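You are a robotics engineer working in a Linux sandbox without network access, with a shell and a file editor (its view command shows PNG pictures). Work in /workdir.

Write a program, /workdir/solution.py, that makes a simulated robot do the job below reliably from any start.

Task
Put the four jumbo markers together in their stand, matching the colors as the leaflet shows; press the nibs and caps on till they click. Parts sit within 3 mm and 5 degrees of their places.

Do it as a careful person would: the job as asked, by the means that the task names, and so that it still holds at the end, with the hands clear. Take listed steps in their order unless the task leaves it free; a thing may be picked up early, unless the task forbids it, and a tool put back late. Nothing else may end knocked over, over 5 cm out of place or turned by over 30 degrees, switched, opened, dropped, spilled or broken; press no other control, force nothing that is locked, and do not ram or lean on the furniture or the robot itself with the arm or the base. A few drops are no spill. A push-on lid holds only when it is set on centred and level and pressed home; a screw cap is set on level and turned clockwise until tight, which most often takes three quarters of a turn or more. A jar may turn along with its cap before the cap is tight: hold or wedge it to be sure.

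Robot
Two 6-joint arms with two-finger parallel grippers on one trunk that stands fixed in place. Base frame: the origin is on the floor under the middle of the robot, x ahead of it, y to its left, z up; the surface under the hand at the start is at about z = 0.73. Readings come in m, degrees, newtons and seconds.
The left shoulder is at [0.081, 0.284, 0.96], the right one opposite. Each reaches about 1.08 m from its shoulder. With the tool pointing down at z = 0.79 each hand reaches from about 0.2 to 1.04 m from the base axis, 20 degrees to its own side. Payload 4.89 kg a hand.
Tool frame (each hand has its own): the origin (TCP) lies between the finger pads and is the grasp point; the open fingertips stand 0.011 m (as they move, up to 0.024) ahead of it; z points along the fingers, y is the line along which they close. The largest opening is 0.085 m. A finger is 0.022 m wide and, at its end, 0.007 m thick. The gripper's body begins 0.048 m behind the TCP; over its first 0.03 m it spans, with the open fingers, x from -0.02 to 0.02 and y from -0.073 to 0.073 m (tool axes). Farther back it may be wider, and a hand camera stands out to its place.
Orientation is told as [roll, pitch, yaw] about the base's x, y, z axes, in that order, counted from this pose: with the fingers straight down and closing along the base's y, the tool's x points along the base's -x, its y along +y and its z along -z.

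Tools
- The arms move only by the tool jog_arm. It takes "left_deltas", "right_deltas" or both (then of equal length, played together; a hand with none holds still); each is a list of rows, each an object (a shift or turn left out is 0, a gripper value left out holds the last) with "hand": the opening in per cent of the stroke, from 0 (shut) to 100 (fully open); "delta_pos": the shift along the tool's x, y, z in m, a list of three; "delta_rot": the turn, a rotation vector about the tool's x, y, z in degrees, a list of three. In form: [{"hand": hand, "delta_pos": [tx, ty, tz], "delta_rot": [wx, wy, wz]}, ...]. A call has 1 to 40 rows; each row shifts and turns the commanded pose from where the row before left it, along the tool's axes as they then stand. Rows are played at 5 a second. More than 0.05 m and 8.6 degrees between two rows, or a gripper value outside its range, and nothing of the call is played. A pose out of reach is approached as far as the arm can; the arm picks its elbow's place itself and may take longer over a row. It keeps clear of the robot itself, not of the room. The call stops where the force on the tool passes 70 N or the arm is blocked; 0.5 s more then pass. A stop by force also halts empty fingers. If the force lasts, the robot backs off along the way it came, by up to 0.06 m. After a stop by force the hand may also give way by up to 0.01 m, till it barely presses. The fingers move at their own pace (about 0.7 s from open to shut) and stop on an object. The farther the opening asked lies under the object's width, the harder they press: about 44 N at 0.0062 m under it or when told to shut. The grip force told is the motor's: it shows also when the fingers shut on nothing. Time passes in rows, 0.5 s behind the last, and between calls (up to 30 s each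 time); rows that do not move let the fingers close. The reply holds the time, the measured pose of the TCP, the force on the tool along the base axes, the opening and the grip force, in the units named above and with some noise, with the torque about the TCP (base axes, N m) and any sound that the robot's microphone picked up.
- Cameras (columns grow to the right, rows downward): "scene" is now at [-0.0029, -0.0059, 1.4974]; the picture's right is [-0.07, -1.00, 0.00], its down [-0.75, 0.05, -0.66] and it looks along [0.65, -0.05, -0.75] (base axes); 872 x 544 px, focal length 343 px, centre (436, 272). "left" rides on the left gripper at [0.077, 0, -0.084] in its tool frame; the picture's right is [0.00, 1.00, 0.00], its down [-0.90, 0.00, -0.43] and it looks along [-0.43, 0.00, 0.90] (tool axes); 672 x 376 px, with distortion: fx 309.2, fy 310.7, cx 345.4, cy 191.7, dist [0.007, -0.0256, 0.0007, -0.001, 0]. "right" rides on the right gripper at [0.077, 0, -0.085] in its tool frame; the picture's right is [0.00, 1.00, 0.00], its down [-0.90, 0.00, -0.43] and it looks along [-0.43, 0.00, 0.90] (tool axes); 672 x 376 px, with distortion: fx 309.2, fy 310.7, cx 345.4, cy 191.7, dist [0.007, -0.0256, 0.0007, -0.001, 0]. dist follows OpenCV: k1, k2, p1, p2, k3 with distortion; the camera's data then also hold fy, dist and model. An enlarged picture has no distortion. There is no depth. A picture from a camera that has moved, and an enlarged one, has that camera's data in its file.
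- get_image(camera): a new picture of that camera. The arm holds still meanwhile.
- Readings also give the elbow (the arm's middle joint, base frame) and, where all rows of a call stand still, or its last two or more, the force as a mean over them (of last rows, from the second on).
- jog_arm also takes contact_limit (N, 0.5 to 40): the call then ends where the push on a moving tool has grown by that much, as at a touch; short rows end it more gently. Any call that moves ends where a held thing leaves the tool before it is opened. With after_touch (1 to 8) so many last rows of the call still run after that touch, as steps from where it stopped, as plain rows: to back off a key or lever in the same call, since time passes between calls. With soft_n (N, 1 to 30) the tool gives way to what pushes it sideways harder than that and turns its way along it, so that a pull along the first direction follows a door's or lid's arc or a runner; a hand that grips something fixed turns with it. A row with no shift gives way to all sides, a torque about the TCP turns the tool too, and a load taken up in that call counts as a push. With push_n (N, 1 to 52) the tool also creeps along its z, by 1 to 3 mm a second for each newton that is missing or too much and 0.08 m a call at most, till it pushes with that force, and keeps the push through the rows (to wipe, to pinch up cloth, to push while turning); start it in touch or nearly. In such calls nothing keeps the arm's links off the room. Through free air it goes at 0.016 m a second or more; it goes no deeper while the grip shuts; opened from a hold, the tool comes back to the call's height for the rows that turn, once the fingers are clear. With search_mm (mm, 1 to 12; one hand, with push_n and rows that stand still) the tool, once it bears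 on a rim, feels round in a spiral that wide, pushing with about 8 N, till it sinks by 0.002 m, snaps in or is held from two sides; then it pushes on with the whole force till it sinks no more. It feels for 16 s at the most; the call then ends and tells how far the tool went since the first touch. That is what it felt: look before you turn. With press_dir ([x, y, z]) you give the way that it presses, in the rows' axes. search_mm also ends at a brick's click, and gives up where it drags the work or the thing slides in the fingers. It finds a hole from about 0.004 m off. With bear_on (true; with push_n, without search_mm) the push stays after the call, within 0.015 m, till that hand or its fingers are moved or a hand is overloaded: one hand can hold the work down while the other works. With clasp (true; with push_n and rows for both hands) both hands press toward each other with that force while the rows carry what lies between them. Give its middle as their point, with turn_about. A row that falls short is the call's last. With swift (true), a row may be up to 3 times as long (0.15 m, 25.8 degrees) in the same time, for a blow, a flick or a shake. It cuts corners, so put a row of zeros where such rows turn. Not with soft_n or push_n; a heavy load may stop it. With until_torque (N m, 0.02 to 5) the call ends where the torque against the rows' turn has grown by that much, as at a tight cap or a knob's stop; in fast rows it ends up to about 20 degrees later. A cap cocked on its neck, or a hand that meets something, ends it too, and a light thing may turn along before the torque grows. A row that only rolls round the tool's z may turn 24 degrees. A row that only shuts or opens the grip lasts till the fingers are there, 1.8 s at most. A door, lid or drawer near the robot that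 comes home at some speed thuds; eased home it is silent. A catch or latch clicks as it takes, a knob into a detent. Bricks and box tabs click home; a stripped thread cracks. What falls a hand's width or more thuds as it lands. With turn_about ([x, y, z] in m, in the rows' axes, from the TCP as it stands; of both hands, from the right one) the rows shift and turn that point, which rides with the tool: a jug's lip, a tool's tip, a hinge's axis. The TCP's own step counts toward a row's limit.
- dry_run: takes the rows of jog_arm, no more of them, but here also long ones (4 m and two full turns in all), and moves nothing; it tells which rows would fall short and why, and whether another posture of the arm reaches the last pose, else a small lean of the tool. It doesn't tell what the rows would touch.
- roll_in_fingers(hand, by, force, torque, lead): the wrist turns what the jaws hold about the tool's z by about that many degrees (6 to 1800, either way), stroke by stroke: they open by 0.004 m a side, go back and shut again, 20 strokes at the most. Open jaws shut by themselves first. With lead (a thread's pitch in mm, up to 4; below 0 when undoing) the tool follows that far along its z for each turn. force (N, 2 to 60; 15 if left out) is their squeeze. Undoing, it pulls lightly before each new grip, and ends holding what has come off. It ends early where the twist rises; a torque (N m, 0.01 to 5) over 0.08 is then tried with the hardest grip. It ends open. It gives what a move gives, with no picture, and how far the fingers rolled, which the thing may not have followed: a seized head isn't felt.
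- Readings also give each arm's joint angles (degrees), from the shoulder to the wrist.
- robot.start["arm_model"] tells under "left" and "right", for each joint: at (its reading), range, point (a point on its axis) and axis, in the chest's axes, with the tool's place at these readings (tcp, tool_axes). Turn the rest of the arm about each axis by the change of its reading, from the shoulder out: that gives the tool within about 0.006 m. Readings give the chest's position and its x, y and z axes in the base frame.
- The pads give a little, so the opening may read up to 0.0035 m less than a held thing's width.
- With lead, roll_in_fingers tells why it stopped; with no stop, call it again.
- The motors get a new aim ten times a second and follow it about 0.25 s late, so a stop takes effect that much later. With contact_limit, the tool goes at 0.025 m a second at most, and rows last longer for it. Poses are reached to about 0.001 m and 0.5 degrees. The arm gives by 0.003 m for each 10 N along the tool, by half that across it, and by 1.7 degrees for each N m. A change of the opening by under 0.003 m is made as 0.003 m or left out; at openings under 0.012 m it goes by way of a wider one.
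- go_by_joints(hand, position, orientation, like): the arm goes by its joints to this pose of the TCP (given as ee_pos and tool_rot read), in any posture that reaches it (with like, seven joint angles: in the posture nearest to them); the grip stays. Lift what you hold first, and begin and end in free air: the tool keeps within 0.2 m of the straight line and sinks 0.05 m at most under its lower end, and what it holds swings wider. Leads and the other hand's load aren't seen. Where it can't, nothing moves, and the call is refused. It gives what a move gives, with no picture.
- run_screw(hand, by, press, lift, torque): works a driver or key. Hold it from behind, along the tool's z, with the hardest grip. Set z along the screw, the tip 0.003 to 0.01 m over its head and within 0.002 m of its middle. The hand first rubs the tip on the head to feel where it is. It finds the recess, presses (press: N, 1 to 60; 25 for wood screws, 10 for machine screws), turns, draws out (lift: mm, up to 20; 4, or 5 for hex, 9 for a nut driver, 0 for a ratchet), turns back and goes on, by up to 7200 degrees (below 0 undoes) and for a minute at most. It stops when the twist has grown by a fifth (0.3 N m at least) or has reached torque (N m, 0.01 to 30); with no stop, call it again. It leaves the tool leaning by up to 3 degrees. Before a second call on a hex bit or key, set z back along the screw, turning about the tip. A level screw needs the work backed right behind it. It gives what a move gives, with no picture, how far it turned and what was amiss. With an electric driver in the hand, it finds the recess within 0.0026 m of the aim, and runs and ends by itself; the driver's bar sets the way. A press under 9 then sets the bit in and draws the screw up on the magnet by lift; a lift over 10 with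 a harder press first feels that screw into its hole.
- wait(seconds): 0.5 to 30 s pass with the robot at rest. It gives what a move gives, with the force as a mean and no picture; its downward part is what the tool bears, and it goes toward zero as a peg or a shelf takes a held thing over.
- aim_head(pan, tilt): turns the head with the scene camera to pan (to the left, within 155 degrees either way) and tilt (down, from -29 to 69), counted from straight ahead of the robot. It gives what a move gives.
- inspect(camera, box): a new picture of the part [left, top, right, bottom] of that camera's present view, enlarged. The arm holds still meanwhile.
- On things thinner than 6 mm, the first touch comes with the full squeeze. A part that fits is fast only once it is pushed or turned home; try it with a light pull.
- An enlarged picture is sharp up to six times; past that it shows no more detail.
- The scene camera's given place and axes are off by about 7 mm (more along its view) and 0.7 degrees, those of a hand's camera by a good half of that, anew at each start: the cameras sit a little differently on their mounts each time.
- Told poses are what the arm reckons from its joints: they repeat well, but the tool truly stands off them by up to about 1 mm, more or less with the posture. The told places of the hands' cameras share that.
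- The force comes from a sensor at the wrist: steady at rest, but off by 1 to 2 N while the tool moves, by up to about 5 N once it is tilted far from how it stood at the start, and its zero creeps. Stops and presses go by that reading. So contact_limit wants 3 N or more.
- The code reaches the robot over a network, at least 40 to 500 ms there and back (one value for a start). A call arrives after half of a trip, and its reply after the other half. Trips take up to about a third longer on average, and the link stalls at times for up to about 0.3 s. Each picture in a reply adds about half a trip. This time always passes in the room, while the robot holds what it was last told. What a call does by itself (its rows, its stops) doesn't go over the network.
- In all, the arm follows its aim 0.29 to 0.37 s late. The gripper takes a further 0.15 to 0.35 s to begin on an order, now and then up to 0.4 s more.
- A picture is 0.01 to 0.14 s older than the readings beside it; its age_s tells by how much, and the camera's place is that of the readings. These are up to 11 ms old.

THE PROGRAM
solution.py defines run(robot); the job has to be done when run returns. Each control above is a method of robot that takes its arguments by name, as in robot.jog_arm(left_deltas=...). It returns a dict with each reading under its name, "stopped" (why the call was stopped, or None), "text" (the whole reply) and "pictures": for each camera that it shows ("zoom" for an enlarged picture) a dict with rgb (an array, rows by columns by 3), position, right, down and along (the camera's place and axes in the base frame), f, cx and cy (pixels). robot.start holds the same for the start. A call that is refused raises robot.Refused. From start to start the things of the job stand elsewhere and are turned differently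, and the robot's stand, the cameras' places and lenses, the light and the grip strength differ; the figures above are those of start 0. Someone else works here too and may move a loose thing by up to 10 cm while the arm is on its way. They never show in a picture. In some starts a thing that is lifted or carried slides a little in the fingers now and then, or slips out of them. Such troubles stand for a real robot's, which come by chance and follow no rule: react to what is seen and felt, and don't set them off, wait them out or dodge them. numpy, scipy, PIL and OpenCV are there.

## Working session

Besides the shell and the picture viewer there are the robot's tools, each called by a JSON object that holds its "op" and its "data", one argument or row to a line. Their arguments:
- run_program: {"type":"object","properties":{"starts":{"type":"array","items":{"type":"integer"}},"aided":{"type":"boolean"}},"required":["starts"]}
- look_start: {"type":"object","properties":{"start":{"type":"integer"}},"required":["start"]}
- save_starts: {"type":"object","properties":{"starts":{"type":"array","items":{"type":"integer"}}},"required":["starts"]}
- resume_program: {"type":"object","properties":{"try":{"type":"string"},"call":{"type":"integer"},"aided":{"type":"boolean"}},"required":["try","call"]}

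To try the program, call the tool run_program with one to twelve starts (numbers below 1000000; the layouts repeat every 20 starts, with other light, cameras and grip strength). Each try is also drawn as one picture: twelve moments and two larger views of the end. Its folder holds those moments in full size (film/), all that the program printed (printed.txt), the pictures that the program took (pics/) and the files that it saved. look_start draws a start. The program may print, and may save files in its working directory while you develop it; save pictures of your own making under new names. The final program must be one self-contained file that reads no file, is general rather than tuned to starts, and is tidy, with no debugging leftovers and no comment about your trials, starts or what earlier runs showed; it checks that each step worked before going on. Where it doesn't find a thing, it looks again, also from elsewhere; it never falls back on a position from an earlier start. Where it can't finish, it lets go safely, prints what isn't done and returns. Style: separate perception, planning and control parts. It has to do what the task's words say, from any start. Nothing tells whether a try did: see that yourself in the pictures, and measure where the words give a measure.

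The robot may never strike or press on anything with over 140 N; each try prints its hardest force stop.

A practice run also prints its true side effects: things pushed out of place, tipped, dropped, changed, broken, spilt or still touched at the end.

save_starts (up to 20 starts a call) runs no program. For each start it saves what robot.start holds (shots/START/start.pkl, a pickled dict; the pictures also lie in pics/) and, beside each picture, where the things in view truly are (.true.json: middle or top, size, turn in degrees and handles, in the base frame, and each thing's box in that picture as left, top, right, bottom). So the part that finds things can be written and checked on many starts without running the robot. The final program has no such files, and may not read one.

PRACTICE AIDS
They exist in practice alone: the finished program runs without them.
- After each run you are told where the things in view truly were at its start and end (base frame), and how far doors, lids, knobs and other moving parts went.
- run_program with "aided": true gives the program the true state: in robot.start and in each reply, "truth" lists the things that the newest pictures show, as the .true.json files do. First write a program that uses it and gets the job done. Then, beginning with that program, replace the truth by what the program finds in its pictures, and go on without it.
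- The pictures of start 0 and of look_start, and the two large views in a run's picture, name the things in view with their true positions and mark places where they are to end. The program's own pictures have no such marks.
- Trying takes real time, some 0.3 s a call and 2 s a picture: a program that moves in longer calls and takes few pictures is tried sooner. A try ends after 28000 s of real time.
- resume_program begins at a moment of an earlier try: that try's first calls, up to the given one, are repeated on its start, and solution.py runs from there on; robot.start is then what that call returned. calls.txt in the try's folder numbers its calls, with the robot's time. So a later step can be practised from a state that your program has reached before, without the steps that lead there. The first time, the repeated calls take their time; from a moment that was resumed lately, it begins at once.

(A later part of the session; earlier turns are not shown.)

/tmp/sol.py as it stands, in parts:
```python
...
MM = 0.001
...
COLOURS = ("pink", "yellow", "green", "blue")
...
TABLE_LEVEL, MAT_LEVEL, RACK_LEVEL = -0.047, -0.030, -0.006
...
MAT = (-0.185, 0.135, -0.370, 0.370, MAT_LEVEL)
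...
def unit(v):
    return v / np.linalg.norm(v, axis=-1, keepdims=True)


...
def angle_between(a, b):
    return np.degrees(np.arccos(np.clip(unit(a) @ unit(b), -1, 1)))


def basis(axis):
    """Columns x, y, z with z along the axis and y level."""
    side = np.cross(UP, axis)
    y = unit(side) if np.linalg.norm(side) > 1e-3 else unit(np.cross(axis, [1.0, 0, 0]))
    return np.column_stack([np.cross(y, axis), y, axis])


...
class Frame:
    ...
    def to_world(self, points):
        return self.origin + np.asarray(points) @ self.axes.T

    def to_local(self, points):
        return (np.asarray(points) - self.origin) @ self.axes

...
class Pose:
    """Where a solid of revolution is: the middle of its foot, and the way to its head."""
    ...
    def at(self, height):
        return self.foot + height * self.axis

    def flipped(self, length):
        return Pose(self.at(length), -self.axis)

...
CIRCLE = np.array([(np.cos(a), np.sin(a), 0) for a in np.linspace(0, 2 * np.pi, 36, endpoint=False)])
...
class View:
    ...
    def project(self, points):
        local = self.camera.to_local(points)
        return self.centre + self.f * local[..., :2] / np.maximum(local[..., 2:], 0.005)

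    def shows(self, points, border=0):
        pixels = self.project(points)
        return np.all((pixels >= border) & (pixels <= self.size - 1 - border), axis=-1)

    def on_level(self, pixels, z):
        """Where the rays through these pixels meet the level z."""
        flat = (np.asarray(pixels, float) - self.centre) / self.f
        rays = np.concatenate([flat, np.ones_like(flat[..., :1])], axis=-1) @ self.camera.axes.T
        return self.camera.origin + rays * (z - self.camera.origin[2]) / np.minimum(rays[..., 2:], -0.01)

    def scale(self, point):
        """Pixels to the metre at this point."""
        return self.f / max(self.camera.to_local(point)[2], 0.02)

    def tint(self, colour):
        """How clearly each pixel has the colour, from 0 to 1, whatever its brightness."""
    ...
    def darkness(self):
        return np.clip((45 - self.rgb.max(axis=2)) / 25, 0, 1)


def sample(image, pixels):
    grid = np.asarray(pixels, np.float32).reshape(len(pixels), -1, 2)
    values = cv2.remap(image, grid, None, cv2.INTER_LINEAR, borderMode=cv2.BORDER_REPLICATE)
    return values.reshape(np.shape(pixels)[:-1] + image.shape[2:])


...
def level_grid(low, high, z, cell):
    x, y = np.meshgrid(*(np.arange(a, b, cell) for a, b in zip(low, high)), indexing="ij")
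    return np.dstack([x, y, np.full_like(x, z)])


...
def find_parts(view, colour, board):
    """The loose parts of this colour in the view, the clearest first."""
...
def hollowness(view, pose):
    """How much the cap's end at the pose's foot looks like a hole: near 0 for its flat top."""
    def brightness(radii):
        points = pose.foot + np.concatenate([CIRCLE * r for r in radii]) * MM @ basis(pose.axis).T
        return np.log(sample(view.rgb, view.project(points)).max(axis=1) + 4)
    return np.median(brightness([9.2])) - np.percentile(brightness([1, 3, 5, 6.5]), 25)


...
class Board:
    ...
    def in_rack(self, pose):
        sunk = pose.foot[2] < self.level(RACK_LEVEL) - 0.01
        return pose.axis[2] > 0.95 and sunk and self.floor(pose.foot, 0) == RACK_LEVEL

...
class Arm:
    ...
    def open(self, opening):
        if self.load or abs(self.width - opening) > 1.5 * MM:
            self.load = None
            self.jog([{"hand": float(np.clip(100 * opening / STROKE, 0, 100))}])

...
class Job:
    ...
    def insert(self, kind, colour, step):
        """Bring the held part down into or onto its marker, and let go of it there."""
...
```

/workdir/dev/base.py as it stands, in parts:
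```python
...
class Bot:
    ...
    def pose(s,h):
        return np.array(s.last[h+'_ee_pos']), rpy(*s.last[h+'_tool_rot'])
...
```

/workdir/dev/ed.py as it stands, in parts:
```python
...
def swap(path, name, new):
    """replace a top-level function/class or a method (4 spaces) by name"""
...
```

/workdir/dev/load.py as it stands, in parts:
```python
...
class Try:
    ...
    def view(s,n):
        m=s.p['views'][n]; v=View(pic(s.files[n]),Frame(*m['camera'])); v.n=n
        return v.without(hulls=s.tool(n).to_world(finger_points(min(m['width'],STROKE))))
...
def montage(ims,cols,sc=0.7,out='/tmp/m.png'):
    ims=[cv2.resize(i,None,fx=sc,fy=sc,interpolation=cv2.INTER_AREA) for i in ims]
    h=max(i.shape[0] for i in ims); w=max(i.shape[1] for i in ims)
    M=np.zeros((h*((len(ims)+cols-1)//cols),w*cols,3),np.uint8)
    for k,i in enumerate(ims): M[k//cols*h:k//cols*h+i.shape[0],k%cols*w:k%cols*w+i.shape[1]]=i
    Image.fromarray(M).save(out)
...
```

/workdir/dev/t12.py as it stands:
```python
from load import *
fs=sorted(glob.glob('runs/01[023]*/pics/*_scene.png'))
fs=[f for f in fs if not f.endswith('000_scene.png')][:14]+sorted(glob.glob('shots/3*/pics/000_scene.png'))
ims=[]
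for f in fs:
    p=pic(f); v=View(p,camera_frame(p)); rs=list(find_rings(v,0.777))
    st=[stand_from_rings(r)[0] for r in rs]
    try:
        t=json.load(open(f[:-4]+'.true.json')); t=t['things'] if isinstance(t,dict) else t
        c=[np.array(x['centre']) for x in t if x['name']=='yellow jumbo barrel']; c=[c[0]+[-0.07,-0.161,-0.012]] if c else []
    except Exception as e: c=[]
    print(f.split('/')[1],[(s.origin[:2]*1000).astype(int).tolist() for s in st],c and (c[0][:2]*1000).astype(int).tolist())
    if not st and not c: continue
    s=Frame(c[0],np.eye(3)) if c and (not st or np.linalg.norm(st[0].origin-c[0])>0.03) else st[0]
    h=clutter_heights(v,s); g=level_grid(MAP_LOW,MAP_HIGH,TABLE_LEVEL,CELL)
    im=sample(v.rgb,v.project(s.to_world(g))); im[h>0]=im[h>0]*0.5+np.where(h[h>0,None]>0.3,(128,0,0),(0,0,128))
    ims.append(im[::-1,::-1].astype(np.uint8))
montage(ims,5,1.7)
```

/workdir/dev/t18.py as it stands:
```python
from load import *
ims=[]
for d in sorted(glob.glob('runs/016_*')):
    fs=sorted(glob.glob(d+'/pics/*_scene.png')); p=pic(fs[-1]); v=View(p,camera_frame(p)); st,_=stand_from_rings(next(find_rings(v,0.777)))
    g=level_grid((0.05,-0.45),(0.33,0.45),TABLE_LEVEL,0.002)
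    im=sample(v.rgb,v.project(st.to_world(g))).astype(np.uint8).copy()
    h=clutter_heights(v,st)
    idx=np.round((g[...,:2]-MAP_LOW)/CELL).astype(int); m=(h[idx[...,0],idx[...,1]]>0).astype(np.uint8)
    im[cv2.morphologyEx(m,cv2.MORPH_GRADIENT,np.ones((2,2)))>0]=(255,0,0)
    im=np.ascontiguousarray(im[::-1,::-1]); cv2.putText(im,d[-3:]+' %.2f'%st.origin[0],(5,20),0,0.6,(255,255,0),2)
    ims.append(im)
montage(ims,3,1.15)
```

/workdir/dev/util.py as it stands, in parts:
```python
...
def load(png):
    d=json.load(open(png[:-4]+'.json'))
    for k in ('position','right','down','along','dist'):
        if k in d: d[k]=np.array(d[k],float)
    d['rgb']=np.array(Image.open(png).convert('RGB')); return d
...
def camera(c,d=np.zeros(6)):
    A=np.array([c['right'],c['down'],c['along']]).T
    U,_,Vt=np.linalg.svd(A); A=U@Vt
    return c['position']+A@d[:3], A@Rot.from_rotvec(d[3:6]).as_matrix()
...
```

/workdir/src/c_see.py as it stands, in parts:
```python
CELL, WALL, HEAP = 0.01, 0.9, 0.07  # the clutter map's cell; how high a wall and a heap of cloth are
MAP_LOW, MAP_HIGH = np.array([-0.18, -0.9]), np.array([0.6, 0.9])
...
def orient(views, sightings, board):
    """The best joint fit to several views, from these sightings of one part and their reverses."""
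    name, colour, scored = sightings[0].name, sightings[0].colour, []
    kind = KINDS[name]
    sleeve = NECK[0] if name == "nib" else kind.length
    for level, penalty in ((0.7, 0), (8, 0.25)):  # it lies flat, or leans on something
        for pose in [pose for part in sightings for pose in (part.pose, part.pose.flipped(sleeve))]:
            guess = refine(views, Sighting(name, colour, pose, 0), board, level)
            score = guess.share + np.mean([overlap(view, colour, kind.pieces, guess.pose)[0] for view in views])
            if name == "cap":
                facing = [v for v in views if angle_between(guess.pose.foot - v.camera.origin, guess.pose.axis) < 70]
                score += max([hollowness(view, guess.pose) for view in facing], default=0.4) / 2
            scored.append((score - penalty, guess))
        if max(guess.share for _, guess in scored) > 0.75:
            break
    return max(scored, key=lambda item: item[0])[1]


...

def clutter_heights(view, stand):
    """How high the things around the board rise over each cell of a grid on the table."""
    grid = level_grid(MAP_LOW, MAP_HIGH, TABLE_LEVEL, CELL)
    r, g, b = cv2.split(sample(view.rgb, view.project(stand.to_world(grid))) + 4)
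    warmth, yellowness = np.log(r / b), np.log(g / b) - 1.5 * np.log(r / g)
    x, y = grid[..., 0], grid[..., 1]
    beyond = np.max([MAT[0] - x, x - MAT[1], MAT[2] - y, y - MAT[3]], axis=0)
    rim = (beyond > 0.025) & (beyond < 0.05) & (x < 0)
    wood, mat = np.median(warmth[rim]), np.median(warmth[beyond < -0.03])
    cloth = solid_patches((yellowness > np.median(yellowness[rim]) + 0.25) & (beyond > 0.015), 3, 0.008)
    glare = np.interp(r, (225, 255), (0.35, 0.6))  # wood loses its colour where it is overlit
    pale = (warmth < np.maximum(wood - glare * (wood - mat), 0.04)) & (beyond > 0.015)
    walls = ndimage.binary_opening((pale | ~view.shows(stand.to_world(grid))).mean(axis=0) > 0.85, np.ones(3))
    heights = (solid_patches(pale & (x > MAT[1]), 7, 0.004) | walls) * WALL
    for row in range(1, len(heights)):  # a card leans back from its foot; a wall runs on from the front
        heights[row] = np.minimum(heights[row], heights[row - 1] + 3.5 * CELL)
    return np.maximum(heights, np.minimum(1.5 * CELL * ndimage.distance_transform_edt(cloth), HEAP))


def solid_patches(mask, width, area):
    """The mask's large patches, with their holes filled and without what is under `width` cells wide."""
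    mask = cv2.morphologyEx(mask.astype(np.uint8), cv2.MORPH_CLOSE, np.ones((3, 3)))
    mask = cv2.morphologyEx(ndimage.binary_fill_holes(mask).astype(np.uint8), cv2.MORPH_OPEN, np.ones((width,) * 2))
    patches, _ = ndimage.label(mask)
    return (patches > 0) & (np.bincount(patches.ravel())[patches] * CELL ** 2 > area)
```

```bash
cd /workdir
cp -r src src_016
cat > /tmp/e.py <<'E'
import sys; sys.path.insert(0,'/workdir/dev'); from ed import *
swap('c_see.py','clutter_heights','''
def clutter_heights(view, stand):
    """How high the things around the board rise over each cell of a grid on the table."""
    def beyond_mat(points):
        x, y = points[..., 0], points[..., 1]
        return np.max([MAT[0] - x, x - MAT[1], MAT[2] - y, y - MAT[3]], axis=0)

    grid = level_grid(MAP_LOW, MAP_HIGH, TABLE_LEVEL, CELL)
    pixels, x = view.project(stand.to_world(grid)), grid[..., 0]
    r, g, b = cv2.split(sample(view.rgb, pixels) + 4)
    warmth, yellowness = np.log(r / b), np.log(g / b) - 1.5 * np.log(r / g)
    beyond = np.minimum(beyond_mat(grid), beyond_mat(stand.to_local(view.on_level(pixels, stand.origin[2] + MAT_LEVEL))))
    rim = (beyond > 0.02) & (beyond < 0.045) & (x < 0)
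    wood, mat = np.median(warmth[rim]), np.median(warmth[beyond < -0.03])
    cloth = solid_patches((yellowness > np.median(yellowness[rim]) + 0.25) & (beyond > 0.008), 3, 0.008)
    glare = np.interp(r, (225, 255), (0.35, 0.6))  # wood loses its colour where it is overlit
    pale = (warmth < np.maximum(wood - glare * (wood - mat), 0.04)) & (beyond > 0.008)
    walls = ndimage.binary_opening((pale | ~view.shows(stand.to_world(grid))).mean(axis=0) > 0.85, np.ones(3))
    heights = (solid_patches(pale & (x > MAT[1]), 7, 0.004) | walls) * WALL
    for row in range(1, len(heights)):  # a card leans back from its foot; a wall runs on from the front
        heights[row] = np.minimum(heights[row], heights[row - 1] + 2.4 * CELL)
    return np.maximum(heights, np.minimum(1.5 * CELL * ndimage.distance_transform_edt(cloth), HEAP))
''')
E
python /tmp/e.py; python dev/t18.py
```

```text
(no output)
```

View /tmp/m.png

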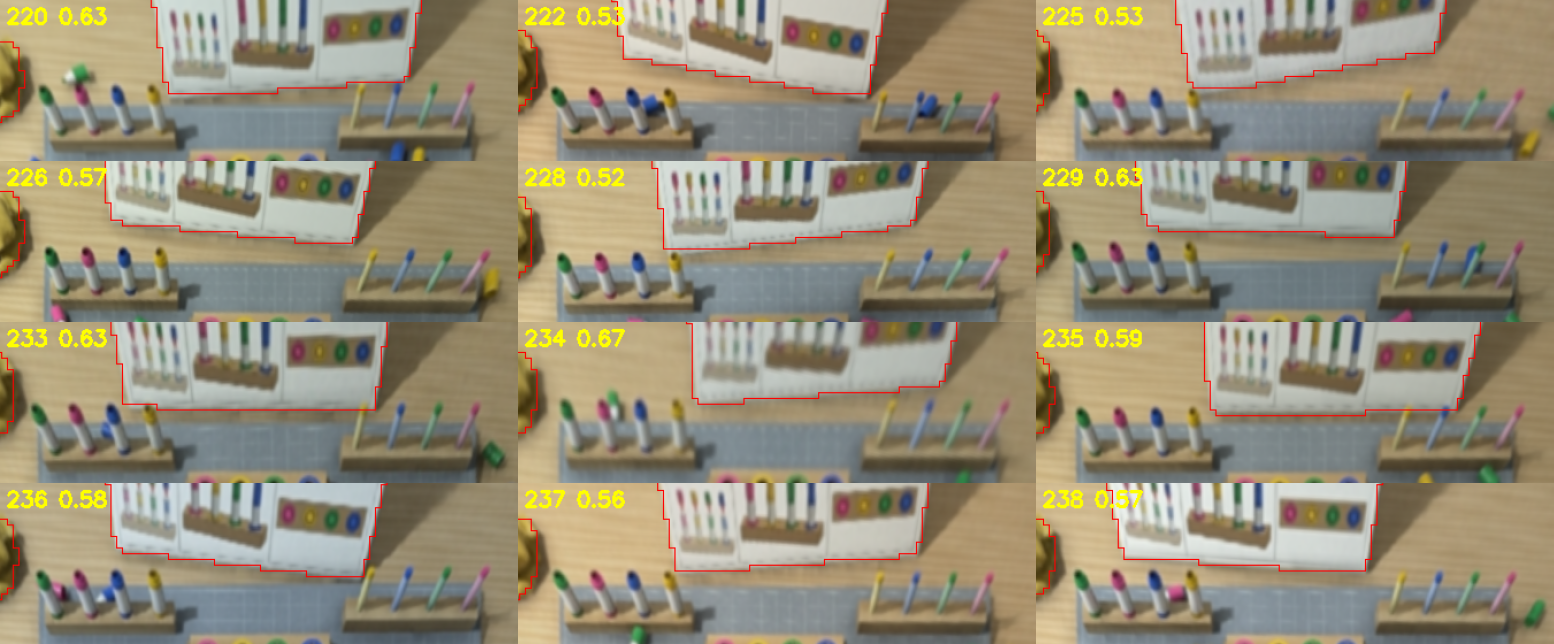

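```bash
cd /workdir; python dev/t12.py > /dev/null; python dev/t17.py | grep -v '^ *\['
```

```text
3.1 3.1 0.02 0.0055 0.0 180 -45 13
2.7 2.7 0.02 0.009000000000000001 0.0 180 -45 13
1.9 1.9 0.02 0.0055 0.006 180 -45 13
1.8 1.8 0.02 0.014 0.0 180 -45 13
1.6 1.6 0.02 0.0055 0.0 180 25 13
1.6 1.6 0.02 0.0055 0.0 0 -25 -13
3.1 3.1 0.02 0.0055 0.0 180 -45 13
2.7 2.7 0.02 0.009000000000000001 0.0 180 -45 13
1.9 1.9 0.02 0.0055 0.006 180 -45 13
1.8 1.8 0.02 0.014 0.0 180 -45 13
333 patches [[-7, 2], [168, 63], [174, -16]] share 0.92 [0.3 6.8] [168.5  69.1 -42.5] -86.0 body tint [0.36000001430511475, 0.4000000059604645, 0.4000000059604645]
339 patches [[-10, 18], [170, 64], [176, -14]] share 0.95 [ 0.3 -7.6] [170.6  69.1 -42.4] -86.0 body tint [0.4099999964237213, 0.36000001430511475, 0.41999998688697815]
342 patches [[169, 65], [175, -16]] share 0.98 [  0.4 400.3] [168.4  71.3 -41.7] -86.0 body tint [0.4000000059604645, 0.3700000047683716, 0.3700000047683716]
345 patches [[170, 67], [224, 187], [260, 231]] share 0.98 [  0.4 127.2] [169.8  70.  -41.5] -87.0 body tint [0.12999999523162842, 0.4099999964237213, 0.0]
```

View /tmp/m.png

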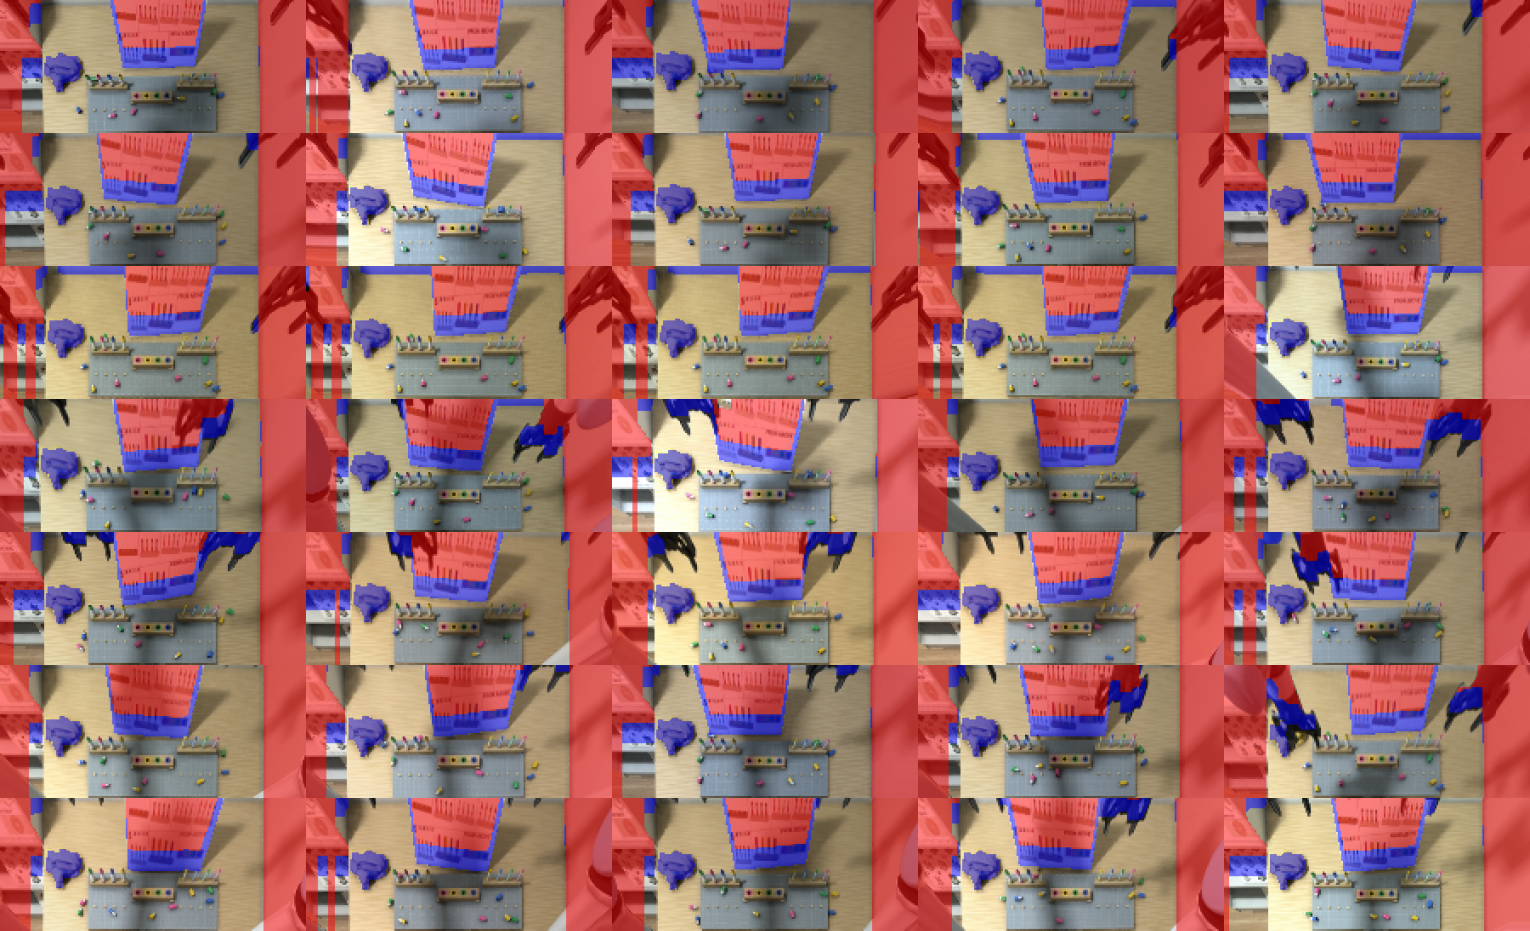

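```bash
cd /workdir; grep -h " orient .* cap" runs/01[356]*/log.txt | sed -E 's/.*lean [0-9.]+ ([0-9.]+) .*(\[\(.*|\[\])$/\1 \2/' | sed -E "s/\([0-9]+, '(f|h)[a-z]+', ([-0-9.]+)\)/\1\2/g; s/[][,]//g" | tr '\n' ';' | cut -c1-2500
cat > dev/t19.py <<'E'
from load import *
for d in sorted(glob.glob('runs/016_*'))[::2]:
    T=Try(d); b=T.board; ns=sorted(T.p['views']); out={}
    for n in ns[4:11]:
        v=T.view(n)
        for c in COLOURS:
            for p in find_parts(v,c,b):
                if p.name=='core' and b.in_rack(p.pose): out[c]=sample(v.tint(c),v.project(p.pose.at(np.array([[.04],[.055],[.07],[.084]])))).round(2).tolist()
        if len(out)==4: break
    print(d[-3:],{c:[round(x,2) for x in o] for c,o in out.items()})
E
python dev/t19.py
```

```text
0.98 (937 'head' 0.09 0.15) (940 'foot' 0.73 0.49);0.92 (999 'head' 0.15 0.11) (1002 'foot' 0.91 0.53);0.90 (1064 'foot' 0.74 0.53) (1067 'head' 0.01 0.21);0.97 (993 'head' 0.2 0.17) (996 'foot' 0.43 0.51);0.95 (1060 'head' 0.05 0.07) (1063 'foot' 0.68 0.71);0.94 (1088 'head' -0.06 0.07) (1091 'foot' 0.61 0.58);0.91 (1153 'head' -0.12 0.15) (1156 'foot' 0.56 0.34);0.00 (571 'head' 0.01 0.03) (574 'foot' 0.01 0.04);0.98 (580 'head' -0.02 0.09) (583 'foot' 0.38 0.53);0.87 (647 'foot' 0.81 0.45) (650 'head' 0.01 0.12);0.97 (715 'head' 0.07 0.09) (718 'foot' 0.74 0.55);0.99 (767 'head' -0.33 0.1) (770 'foot' 0.63 0.41);0.00 (725 'head' 0.01 0.04) (728 'foot' 0.02 0.05);0.96 (732 'head' -0.11 0.13) (735 'foot' 0.45 0.42);0.79 (797 'head' 0.3 1.19) (800 'foot' 0.79 0.58);1.00 (826 'head' 0.08 0.09) (829 'foot' 0.89 0.74);1.00 (892 'head' -0.2 0.2) (895 'foot' 0.56 0.28);0.79 (976 'foot' 0.56 1.31) (979 'head' -0.12 0.15);1.00 (1003 'head' -0.12 0.09) (1006 'foot' 0.68 0.55);0.95 h-0.07 f0.54;0.99 h-0.17 f0.45;1.00 h0.13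 f0.88;0.97 f0.91 h0.11;0.81 h-0.0 f1.31;0.99 h0.13 f1.08;0.86 f0.72 h0.2;0.90 f0.77 h0.4;0.00 h-0.11 f0.17;0.96 h0.2 f0.63;0.73 f1.0 h0.24;1.00 h0.11 f0.54;0.99 h0.08 f0.58;0.95 f0.99 h0.41;0.75 h-0.28 f1.32;0.93 f0.88 h-0.1;0.95 h-0.1 f0.38;0.94 f1.02 h0.18;0.88 h0.26 f0.99;0.99 h-0.06 f0.74;0.97 h-0.12 f0.78;0.99 h-0.01 f0.37;0.99 h0.17 f0.44;0.93 f0.62 h0.18;0.93 f0.36 h-0.13;0.98 h-0.05 f0.31;0.87 f1.0 h0.26;0.99 h0.12 f0.37;0.99 h-0.05 f0.35;0.75 h0.22 f0.69;1.00 h-0.01 f0.9;0.97 f0.81 h0.17;0.97 f0.86 h0.25;0.85 h0.81 f0.91;0.79 f1.09 h-0.0;0.95 h-0.3 f1.08;0.50 h0.09 f-0.0;0.95 h0.13 f1.02;0.92 h0.5 f1.03;0.99 h0.1 f0.42;1.00 h0.11 f0.31;0.95 f0.47 h0.02;0.86 f0.87 h0.1;0.97 h0.28 f0.92;1.00 h-0.21 f0.76;1.00 h-0.31 f0.54;1.00 h-0.06 f0.65;0.90 h0.13 f0.62;0.70 h0.39 f0.24;0.98 h0.18 f0.82;0.95 h0.21 f0.32;1.00 f0.25 h-0.06;0.95 h-0.04 f0.73;0.98 h0.35 f0.36;0.99 f1.05 h0.2;0.99 f0.53 h0.08;0.98 h0.02 f0.8;0.83 h0.22 f1.2;0.98 h0.06 f0.82;1.00 h0.35 f0.35;1.00 h0.11 f0.72;0.96 h0.17 f0.81;0.98 f0.63 h-0.0;
220 {'pink': [0.21, 0.22, 0.99, 1.0], 'yellow': [0.31, 0.33, 1.0, 1.0], 'green': [0.2, 0.2, 0.95, 0.97], 'blue': [0.0, 0.05, 1.0, 1.0]}
225 {'pink': [0.37, 0.37, 1.0, 1.0], 'yellow': [0.15, 0.14, 0.88, 1.0], 'green': [0.07, 0.13, 0.99, 0.99], 'blue': [0.0, 0.03, 1.0, 1.0]}
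228 {'pink': [0.27, 0.28, 1.0, 1.0], 'yellow': [0.3, 0.34, 0.97, 1.0], 'green': [0.14, 0.21, 0.96, 1.0], 'blue': [0.0, 0.02, 0.97, 1.0]}
233 {'pink': [0.26, 0.26, 1.0, 1.0], 'yellow': [0.32, 0.34, 0.99, 1.0], 'green': [0.15, 0.15, 0.98, 0.97], 'blue': [0.0, 0.06, 0.99, 1.0]}
235 {'pink': [0.36, 0.35, 1.0, 1.0], 'yellow': [0.22, 0.25, 0.91, 1.0], 'green': [0.03, 0.11, 1.0, 1.0], 'blue': [0.0, 0.0, 0.92, 0.96]}
237 {'pink': [0.32, 0.31, 1.0, 1.0], 'yellow': [0.19, 0.21, 0.92, 1.0], 'green': [0.06, 0.13, 0.98, 1.0], 'blue': [0.0, 0.0, 0.97, 0.98]}
```

```bash
cd /workdir; cat > dev/t20.py <<'E'
from load import *
# collect cap cases -> /tmp/caps.pkl
cases=[]
for d in sorted(glob.glob('runs/01[56]_*')):
    try: T=Try(d)
    except Exception as e: print(d,e); continue
    for ns,name,c,f,a in T.p['orient'] or []:
        if name=='cap': cases.append((d,ns,c,Pose(f,a)))
rows=[]
TT={}
for d,ns,c,pose in cases:
    T=TT.setdefault(d,None) or Try(d); TT[d]=T
    vs=[T.view(n) for n in ns]
    e=[]
    for q in (pose,pose.flipped(0.034)):
        v=min(vs,key=lambda v:angle_between(q.foot-v.camera.origin,q.axis)); e.append((hollowness(v,q),v,q))
    rows.append((e[0][0]-e[1][0],d,c,e))
rows.sort(key=lambda r:r[0]); ims=[]
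for m,d,c,e in rows[:18]:
    for h,v,q in e:
        u=v.project(q.foot); s=int(v.scale(q.foot)*0.026)
        im=cv2.getRectSubPix(((np.clip(v.rgb,0,255)/255)**0.7*255).astype(np.uint8),(2*s,2*s),tuple(map(float,u))); im=cv2.resize(im,(240,240))
        for r in (9.2,6.5):
            for p in (v.project(q.foot+CIRCLE*r*MM@basis(q.axis).T)-u)*120/s+120: cv2.circle(im,tuple(p.astype(int)),1,(255,255,255),-1)
        cv2.putText(im,'%s %d %.2f a%.0f'%(d[-3:],v.n,h,angle_between(q.foot-v.camera.origin,q.axis)),(3,14),0,0.5,(255,255,0),1); ims.append(im)
montage(ims,6,1.0); print(len(rows))
E
python dev/t20.py
```

```text
63
```

View /tmp/m.png

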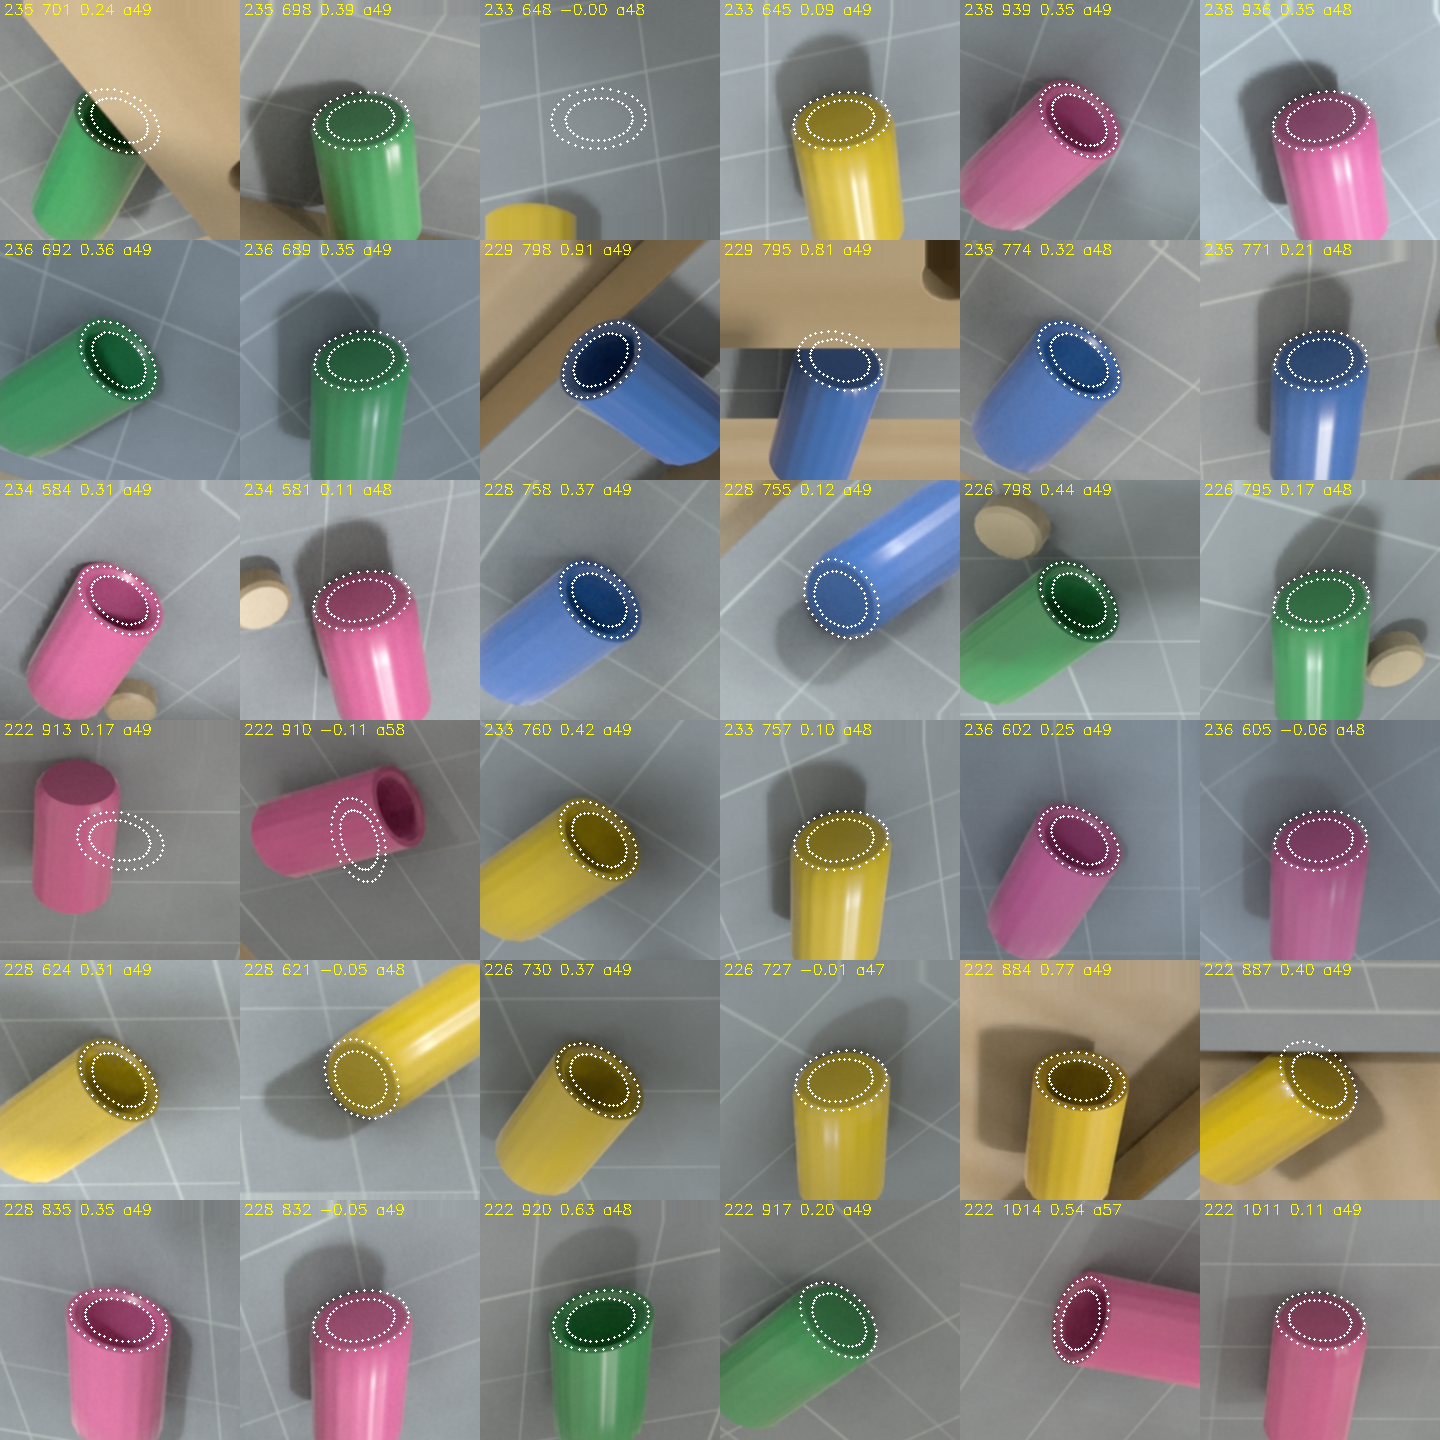

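```bash
cd /workdir; cat > dev/t21.py <<'E'
from load import *
import os
if not os.path.exists('/tmp/capends.pkl'):
    E=[]
    for d in sorted(glob.glob('runs/01[56]_*')):
        T=Try(d)
        for ns,name,c,f,a in T.p['orient'] or []:
            if name!='cap' or ns[0] in (645,910,698) and d[-3:] in('233','222','235') and ns[0]!=698: continue
            vs=[T.view(n) for n in ns]; pose=Pose(f,a); e=[]
            for q in (pose,pose.flipped(0.034)):
                v=min(vs,key=lambda v:angle_between(q.foot-v.camera.origin,q.axis))
                if angle_between(q.foot-v.camera.origin,q.axis)<70: e.append((v,q))
                else: e.append(None)
            E.append((d[-3:],c,e))
    pickle.dump(E,open('/tmp/capends.pkl','wb'))
E=pickle.load(open('/tmp/capends.pkl','rb'))
def feats(v,q,c):
    def br(radii):
        px=v.project(q.foot+np.concatenate([CIRCLE*r for r in radii])*MM@basis(q.axis).T)
        own=sample(np.maximum(v.tint(c),v.darkness()),px)>0.6
        return np.log(sample(v.rgb,px).max(axis=1)+4)[own],own.mean()
    a,o=br([2,4,5,6,6.8]); b,_=br([8.6]); s,_=br([2,4,5,6])
    if len(s)<20 or len(b)<4: return np.nan,np.nan,np.nan,o
    return np.ptp(np.percentile(a,[5,90])),np.ptp(np.percentile(s,[5,90])),np.percentile(b,40)-np.percentile(a,10),o
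np.set_printoptions(precision=2)
F=np.array([[feats(*x,c) if x else [np.nan]*4 for x in e] for d,c,e in E])
for k in range(3):
    print(k,'open',np.sort(F[:,0,k])[:14],'\n  closed',np.sort(np.nan_to_num(F[:,1,k]))[::-1][:14],'\n  diff',np.sort(F[:,0,k]-F[:,1,k])[:10])
for i in np.argsort(F[:,0,0]-F[:,1,0])[:5]: print(E[i][0],E[i][1],E[i][2][0][0].n,F[i].ravel())
print(np.isnan(F).sum())
E
python dev/t21.py
```

```text
0 open [0.19 0.36 0.37 0.39 0.4  0.41 0.44 0.45 0.46 0.46 0.47 0.47 0.47 0.49] 
  closed [0.68 0.59 0.48 0.32 0.3  0.22 0.2  0.19 0.19 0.19 0.18 0.18 0.17 0.16] 
  diff [-0.13 -0.01  0.06  0.23  0.23  0.26  0.27  0.29  0.3   0.31]
1 open [0.15 0.19 0.25 0.28 0.29 0.31 0.32 0.34 0.34 0.35 0.36 0.37 0.37 0.38] 
  closed [0.63 0.6  0.43 0.3  0.27 0.19 0.18 0.17 0.17 0.17 0.16 0.16 0.15 0.15] 
  diff [-0.28 -0.19  0.04  0.06  0.14  0.15  0.16  0.17  0.21  0.21]
2 open [-0.04  0.28  0.37  0.47  0.47  0.47  0.48  0.5   0.51  0.52  0.52  0.52  0.54  0.54] 
  closed [0.62 0.49 0.49 0.47 0.46 0.46 0.41 0.4  0.39 0.38 0.36 0.36 0.36 0.35] 
  diff [-0.33 -0.    0.11  0.19  0.24  0.25  0.25  0.28  0.3   0.3 ]
229 pink 618 [0.55 0.44 0.58 1.   0.68 0.63 0.15 1.  ]
222 pink 625 [ 0.58  0.32 -0.04  0.58  0.59  0.6   0.29  1.  ]
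235 blue 774 [0.19 0.15 0.28 0.98 0.13 0.11 0.28 1.  ]
229 yellow 687 [0.52 0.41 0.74 0.63 0.3  0.27 0.36 1.  ]
222 green 920 [0.37 0.19 0.63 1.   0.14 0.12 0.15 1.  ]
15
```

```bash
cd /workdir; cat >> dev/t21.py <<'E'
ims=[]
pick=list(np.argsort(-np.nan_to_num(F[:,1,0]))[:6])+list(np.argsort(np.nan_to_num(F[:,0,0],nan=9))[:3])
for i in pick:
    d,c,e=E[i]
    for k,(v,q) in enumerate(e):
        u=v.project(q.foot); s=int(v.scale(q.foot)*0.018)
        im=cv2.getRectSubPix(((np.clip(v.rgb,0,255)/255)**0.7*255).astype(np.uint8),(2*s,2*s),tuple(map(float,u))); im=cv2.resize(im,(240,240))
        for r in (6.8,):
            for p in (v.project(q.foot+CIRCLE[::2]*r*MM@basis(q.axis).T)-u)*120/s+120: cv2.circle(im,tuple(p.astype(int)),1,(255,255,255),-1)
        cv2.putText(im,'%s %d %.2f'%(d,v.n,F[i,k,0]),(3,14),0,0.5,(255,255,0),1); ims.append(im)
montage(ims,6,1.0)
E
python dev/t21.py >/dev/null
```

```text
(no output)
```

View /tmp/m.png

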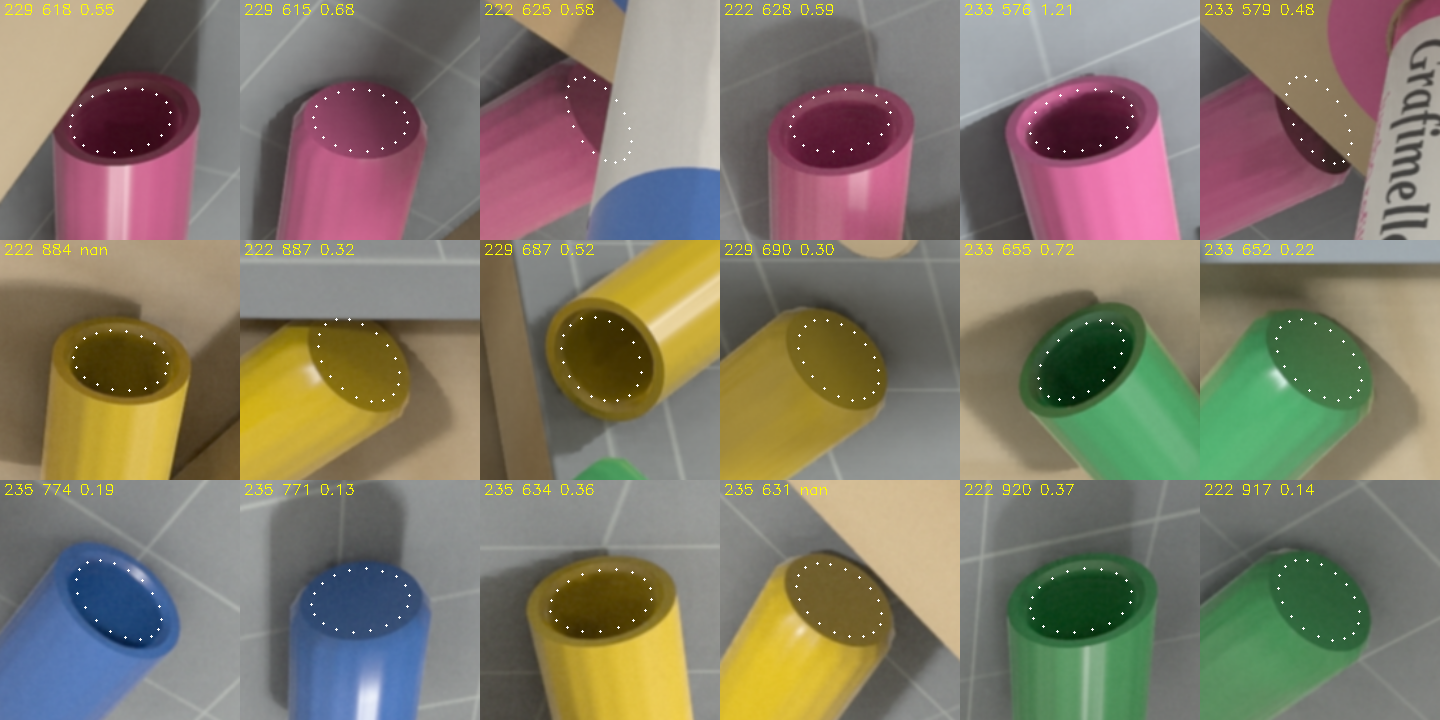

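```bash
cd /workdir; cat > dev/t22.py <<'E'
from load import *
E=pickle.load(open('/tmp/capends.pkl','rb'))
E=[(d,c,e[::-1] if e[0][0].n==625 else e) for d,c,e in E]
def lead(rgb,c):
    r,g,b=np.moveaxis(rgb,-1,0)
    return {"pink": np.minimum(r - g, r + b - 2 * g), "yellow": g - b - np.abs(r - g),"green": g - np.maximum(r, b), "blue": b - np.maximum(r, g)}[c]
def feats(v,q,c):
    spokes=CIRCLE@basis(q.axis).T
    toward=v.camera.origin-q.foot; toward=unit(toward-(toward@q.axis)*q.axis)
    radii=np.arange(0,10.1,0.5)
    px=v.project(q.foot+spokes[:,None]*radii[:,None]*MM)
    rgb=sample(v.rgb,px); L=np.log(np.maximum(lead(rgb,c),0)+4); B=np.log(rgb.max(axis=2)+4)
    own=sample(np.maximum(v.tint(c),v.darkness()),px)>0.5
    out=[]
    for lim in (0.0,0.35):
        far=spokes@toward<lim
        out.append(np.median(L[far][:,15:].max(axis=1)-L[far][:,:13].min(axis=1)))
    far=spokes@toward<0.2
    Bo=np.where(own,B,-9)
    out.append(np.median(Bo[far][:,15:].max(axis=1)-B[far][:,:13].min(axis=1)))
    S=np.log(np.ptp(rgb,axis=2)+4)
    out.append(np.median(S[far][:,15:].max(axis=1)-S[far][:,:13].min(axis=1)))
    # rise all round: the least quartile
    out.append(np.percentile(S[:,15:].max(axis=1)-S[:,:13].min(axis=1),25))
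    out.append(np.percentile(S[:,15:].max(axis=1)-S[:,6:13].min(axis=1),20))
    out.append(own[:,:13].mean())
    return out
np.set_printoptions(precision=2)
for sh in (0,1,-1):
  F=np.array([[feats(x[0],Pose(x[1].at(sh*MM),x[1].axis),c) if x else [np.nan]*7 for x in e] for d,c,e in E])
  print('shift',sh)
  for k in range(6) if sh==0 else (3,4,5):
    print(k,'open',np.sort(F[:,0,k])[:7],'closed',np.sort(np.nan_to_num(F[:,1,k]))[::-1][:7],'diff',np.sort(F[:,0,k]-F[:,1,k])[:5])
  if sh==0:
    for i in np.argsort(F[:,0,4]-F[:,1,4])[:5]: print(E[i][0],E[i][1],E[i][2][0][0].n,F[i].ravel())
E
python dev/t22.py
```

```text
shift 0
0 open [-0.05  0.    0.    0.    0.    0.08  0.09] closed [0.07 0.03 0.03 0.02 0.02 0.02 0.01] diff [-0.05 -0.    0.    0.01  0.02]
1 open [0.   0.   0.04 0.04 0.09 0.12 0.13] closed [0.08 0.04 0.03 0.03 0.03 0.02 0.02] diff [-0.01 -0.01  0.03  0.06  0.09]
2 open [-14.21 -13.29 -12.05   0.21   0.28   0.32   0.32] closed [0.03 0.03 0.02 0.02 0.02 0.02 0.02] diff [-14.21 -13.3  -12.03   0.21   0.29]
3 open [0.04 0.07 0.07 0.09 0.1  0.12 0.12] closed [1.06 0.16 0.12 0.03 0.02 0.02 0.02] diff [-0.74  0.03  0.07  0.07  0.1 ]
4 open [0.03 0.04 0.05 0.08 0.09 0.1  0.11] closed [0.15 0.05 0.03 0.02 0.02 0.02 0.02] diff [0.02 0.05 0.05 0.09 0.1 ]
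5 open [-0.01 -0.    0.01  0.03  0.06  0.06  0.06] closed [0.07 0.03 0.02 0.02 0.01 0.01 0.01] diff [0.   0.   0.03 0.03 0.04]
228 pink 609 [ 0.    0.04  0.21  0.04  0.03 -0.    1.    0.    0.01  0.    0.    0.   -0.01  1.  ]
228 blue 758 [ 0.11  0.14  0.37  0.07  0.04  0.03  1.   -0.    0.    0.   -0.   -0.   -0.01  1.  ]
235 green 701 [  0.     0.   -14.21   0.07   0.05   0.01   0.16  -0.01   0.01   0.    -0.    -0.01  -0.02   1.  ]
222 pink 628 [  0.21   0.23   0.39   0.22   0.13   0.07   1.     0.     0.   -13.26   0.12   0.05   0.02   0.71]
236 pink 602 [ 0.08  0.09  0.28  0.09  0.08  0.07  1.   -0.02 -0.   -0.   -0.01 -0.02 -0.02  1.  ]
shift 1
3 open [0.08 0.09 0.1  0.1  0.1  0.12 0.13] closed [0.55 0.17 0.12 0.04 0.03 0.03 0.03] diff [-0.14  0.08  0.08  0.09  0.1 ]
4 open [0.07 0.08 0.08 0.09 0.09 0.09 0.12] closed [0.13 0.05 0.03 0.03 0.02 0.02 0.02] diff [0.07 0.07 0.08 0.08 0.1 ]
5 open [0.01 0.01 0.05 0.05 0.07 0.09 0.09] closed [0.1  0.03 0.02 0.01 0.01 0.01 0.01] diff [0.01 0.01 0.06 0.06 0.08]
shift -1
3 open [-0.35 -0.    0.03  0.04  0.04  0.04  0.04] closed [1.31 0.29 0.11 0.03 0.03 0.03 0.02] diff [-0.81 -0.46  0.21  0.24  0.29]
4 open [-0.59 -0.03  0.01  0.02  0.03  0.03  0.04] closed [0.17 0.07 0.06 0.03 0.02 0.02 0.01] diff [-0.66  0.17  0.22  0.24  0.32]
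5 open [-1.24 -0.15 -0.12 -0.08 -0.06 -0.02 -0.02] closed [ 0.01  0.01  0.01  0.01  0.   -0.   -0.01] diff [-1.24 -0.08  0.08  0.14  0.25]
```

```bash
cd /workdir; cat > /tmp/e.py <<'E'
import sys; sys.path.insert(0,'/workdir/dev'); from ed import *
swap('c_see.py','hollowness','''
def hollowness(view, colour, pose):
    """From 0 for a cap's flat top to 1 for its mouth, which is darker than the rim beyond it; None if unseen."""
    spokes, toward = CIRCLE @ basis(pose.axis).T, unit(view.camera.origin - pose.foot)
    radii = np.arange(0, 10.6, 0.5)
    pixels = view.project(pose.foot + spokes[spokes @ toward < 0.15, None] * radii[:, None] * MM)
    light = np.log(sample(view.rgb, pixels).max(axis=2) + 4)
    tint = sample(np.maximum(view.tint(colour), view.darkness()) * ~view.hidden, pixels)
    inside, rim = radii < 6.2, (radii > 6.8) & (tint > 0.7 * np.minimum(tint[:, :1], 0.8))
    usable = (tint[:, inside].min(axis=1) > 0.15) & rim.any(axis=1)
    if toward @ pose.axis > -0.35 or usable.mean() < 0.5:
        return None
    rise = np.where(rim, light, 0).max(axis=1) - light[:, inside].min(axis=1)
    return np.clip(np.median(rise[usable]) / 0.25, 0, 1)
''')
sub('c_see.py','''                facing = [v for v in views if angle_between(guess.pose.foot - v.camera.origin, guess.pose.axis) < 70]
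                score += max([hollowness(view, guess.pose) for view in facing], default=0.4) / 2
''','''                ends = [hollowness(view, colour, guess.pose) for view in views]
                score += max([end for end in ends if end is not None], default=0.5) / 2
''')
E
python /tmp/e.py
cat > dev/t22.py <<'E'
from load import *
E=pickle.load(open('/tmp/capends.pkl','rb'))
E=[(d,c,e[::-1] if e[0][0].n==625 else e) for d,c,e in E]
np.set_printoptions(precision=2)
for sh in (0,0.7,-0.7,1.5,-1.5):
  F=np.array([[hollowness(x[0],c,Pose(x[1].at(sh*MM),x[1].axis)) if x else None for x in e] for d,c,e in E],float)
  G=np.nan_to_num(F,nan=0.5)
  print(sh,np.isnan(F).sum(0),'open',np.sort(F[:,0])[:5],'closed',np.sort(np.nan_to_num(F[:,1]))[::-1][:5],'diff',np.sort(G[:,0]-G[:,1])[:5])
  if sh==0:
    for i in np.argsort(G[:,0]-G[:,1])[:6]: print(E[i][0],E[i][1],E[i][2][0][0].n,F[i].ravel())
E
python dev/t22.py
```

```text
0 [3 4] open [0.86 1.   1.   1.   1.  ] closed [0.22 0.15 0.14 0.12 0.12] diff [0.46 0.46 0.5  0.5  0.5 ]
235 green 701 [ nan 0.04]
222 blue 960 [ nan 0.04]
220 blue 836 [ 1. nan]
222 pink 628 [ 1. nan]
237 blue 880 [nan  0.]
233 pink 576 [ 1. nan]
0.7 [3 4] open [1. 1. 1. 1. 1.] closed [0.24 0.19 0.15 0.14 0.13] diff [0.44 0.48 0.5  0.5  0.5 ]
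-0.7 [3 4] open [0.82 1.   1.   1.   1.  ] closed [0.19 0.15 0.14 0.13 0.08] diff [0.49 0.5  0.5  0.5  0.5 ]
1.5 [3 3] open [1. 1. 1. 1. 1.] closed [0.21 0.16 0.15 0.14 0.13] diff [0.41 0.45 0.5  0.5  0.5 ]
-1.5 [ 5 19] open [0.57 0.75 0.83 0.92 0.98] closed [0.22 0.13 0.12 0.09 0.07] diff [0.   0.   0.49 0.5  0.5 ]
```

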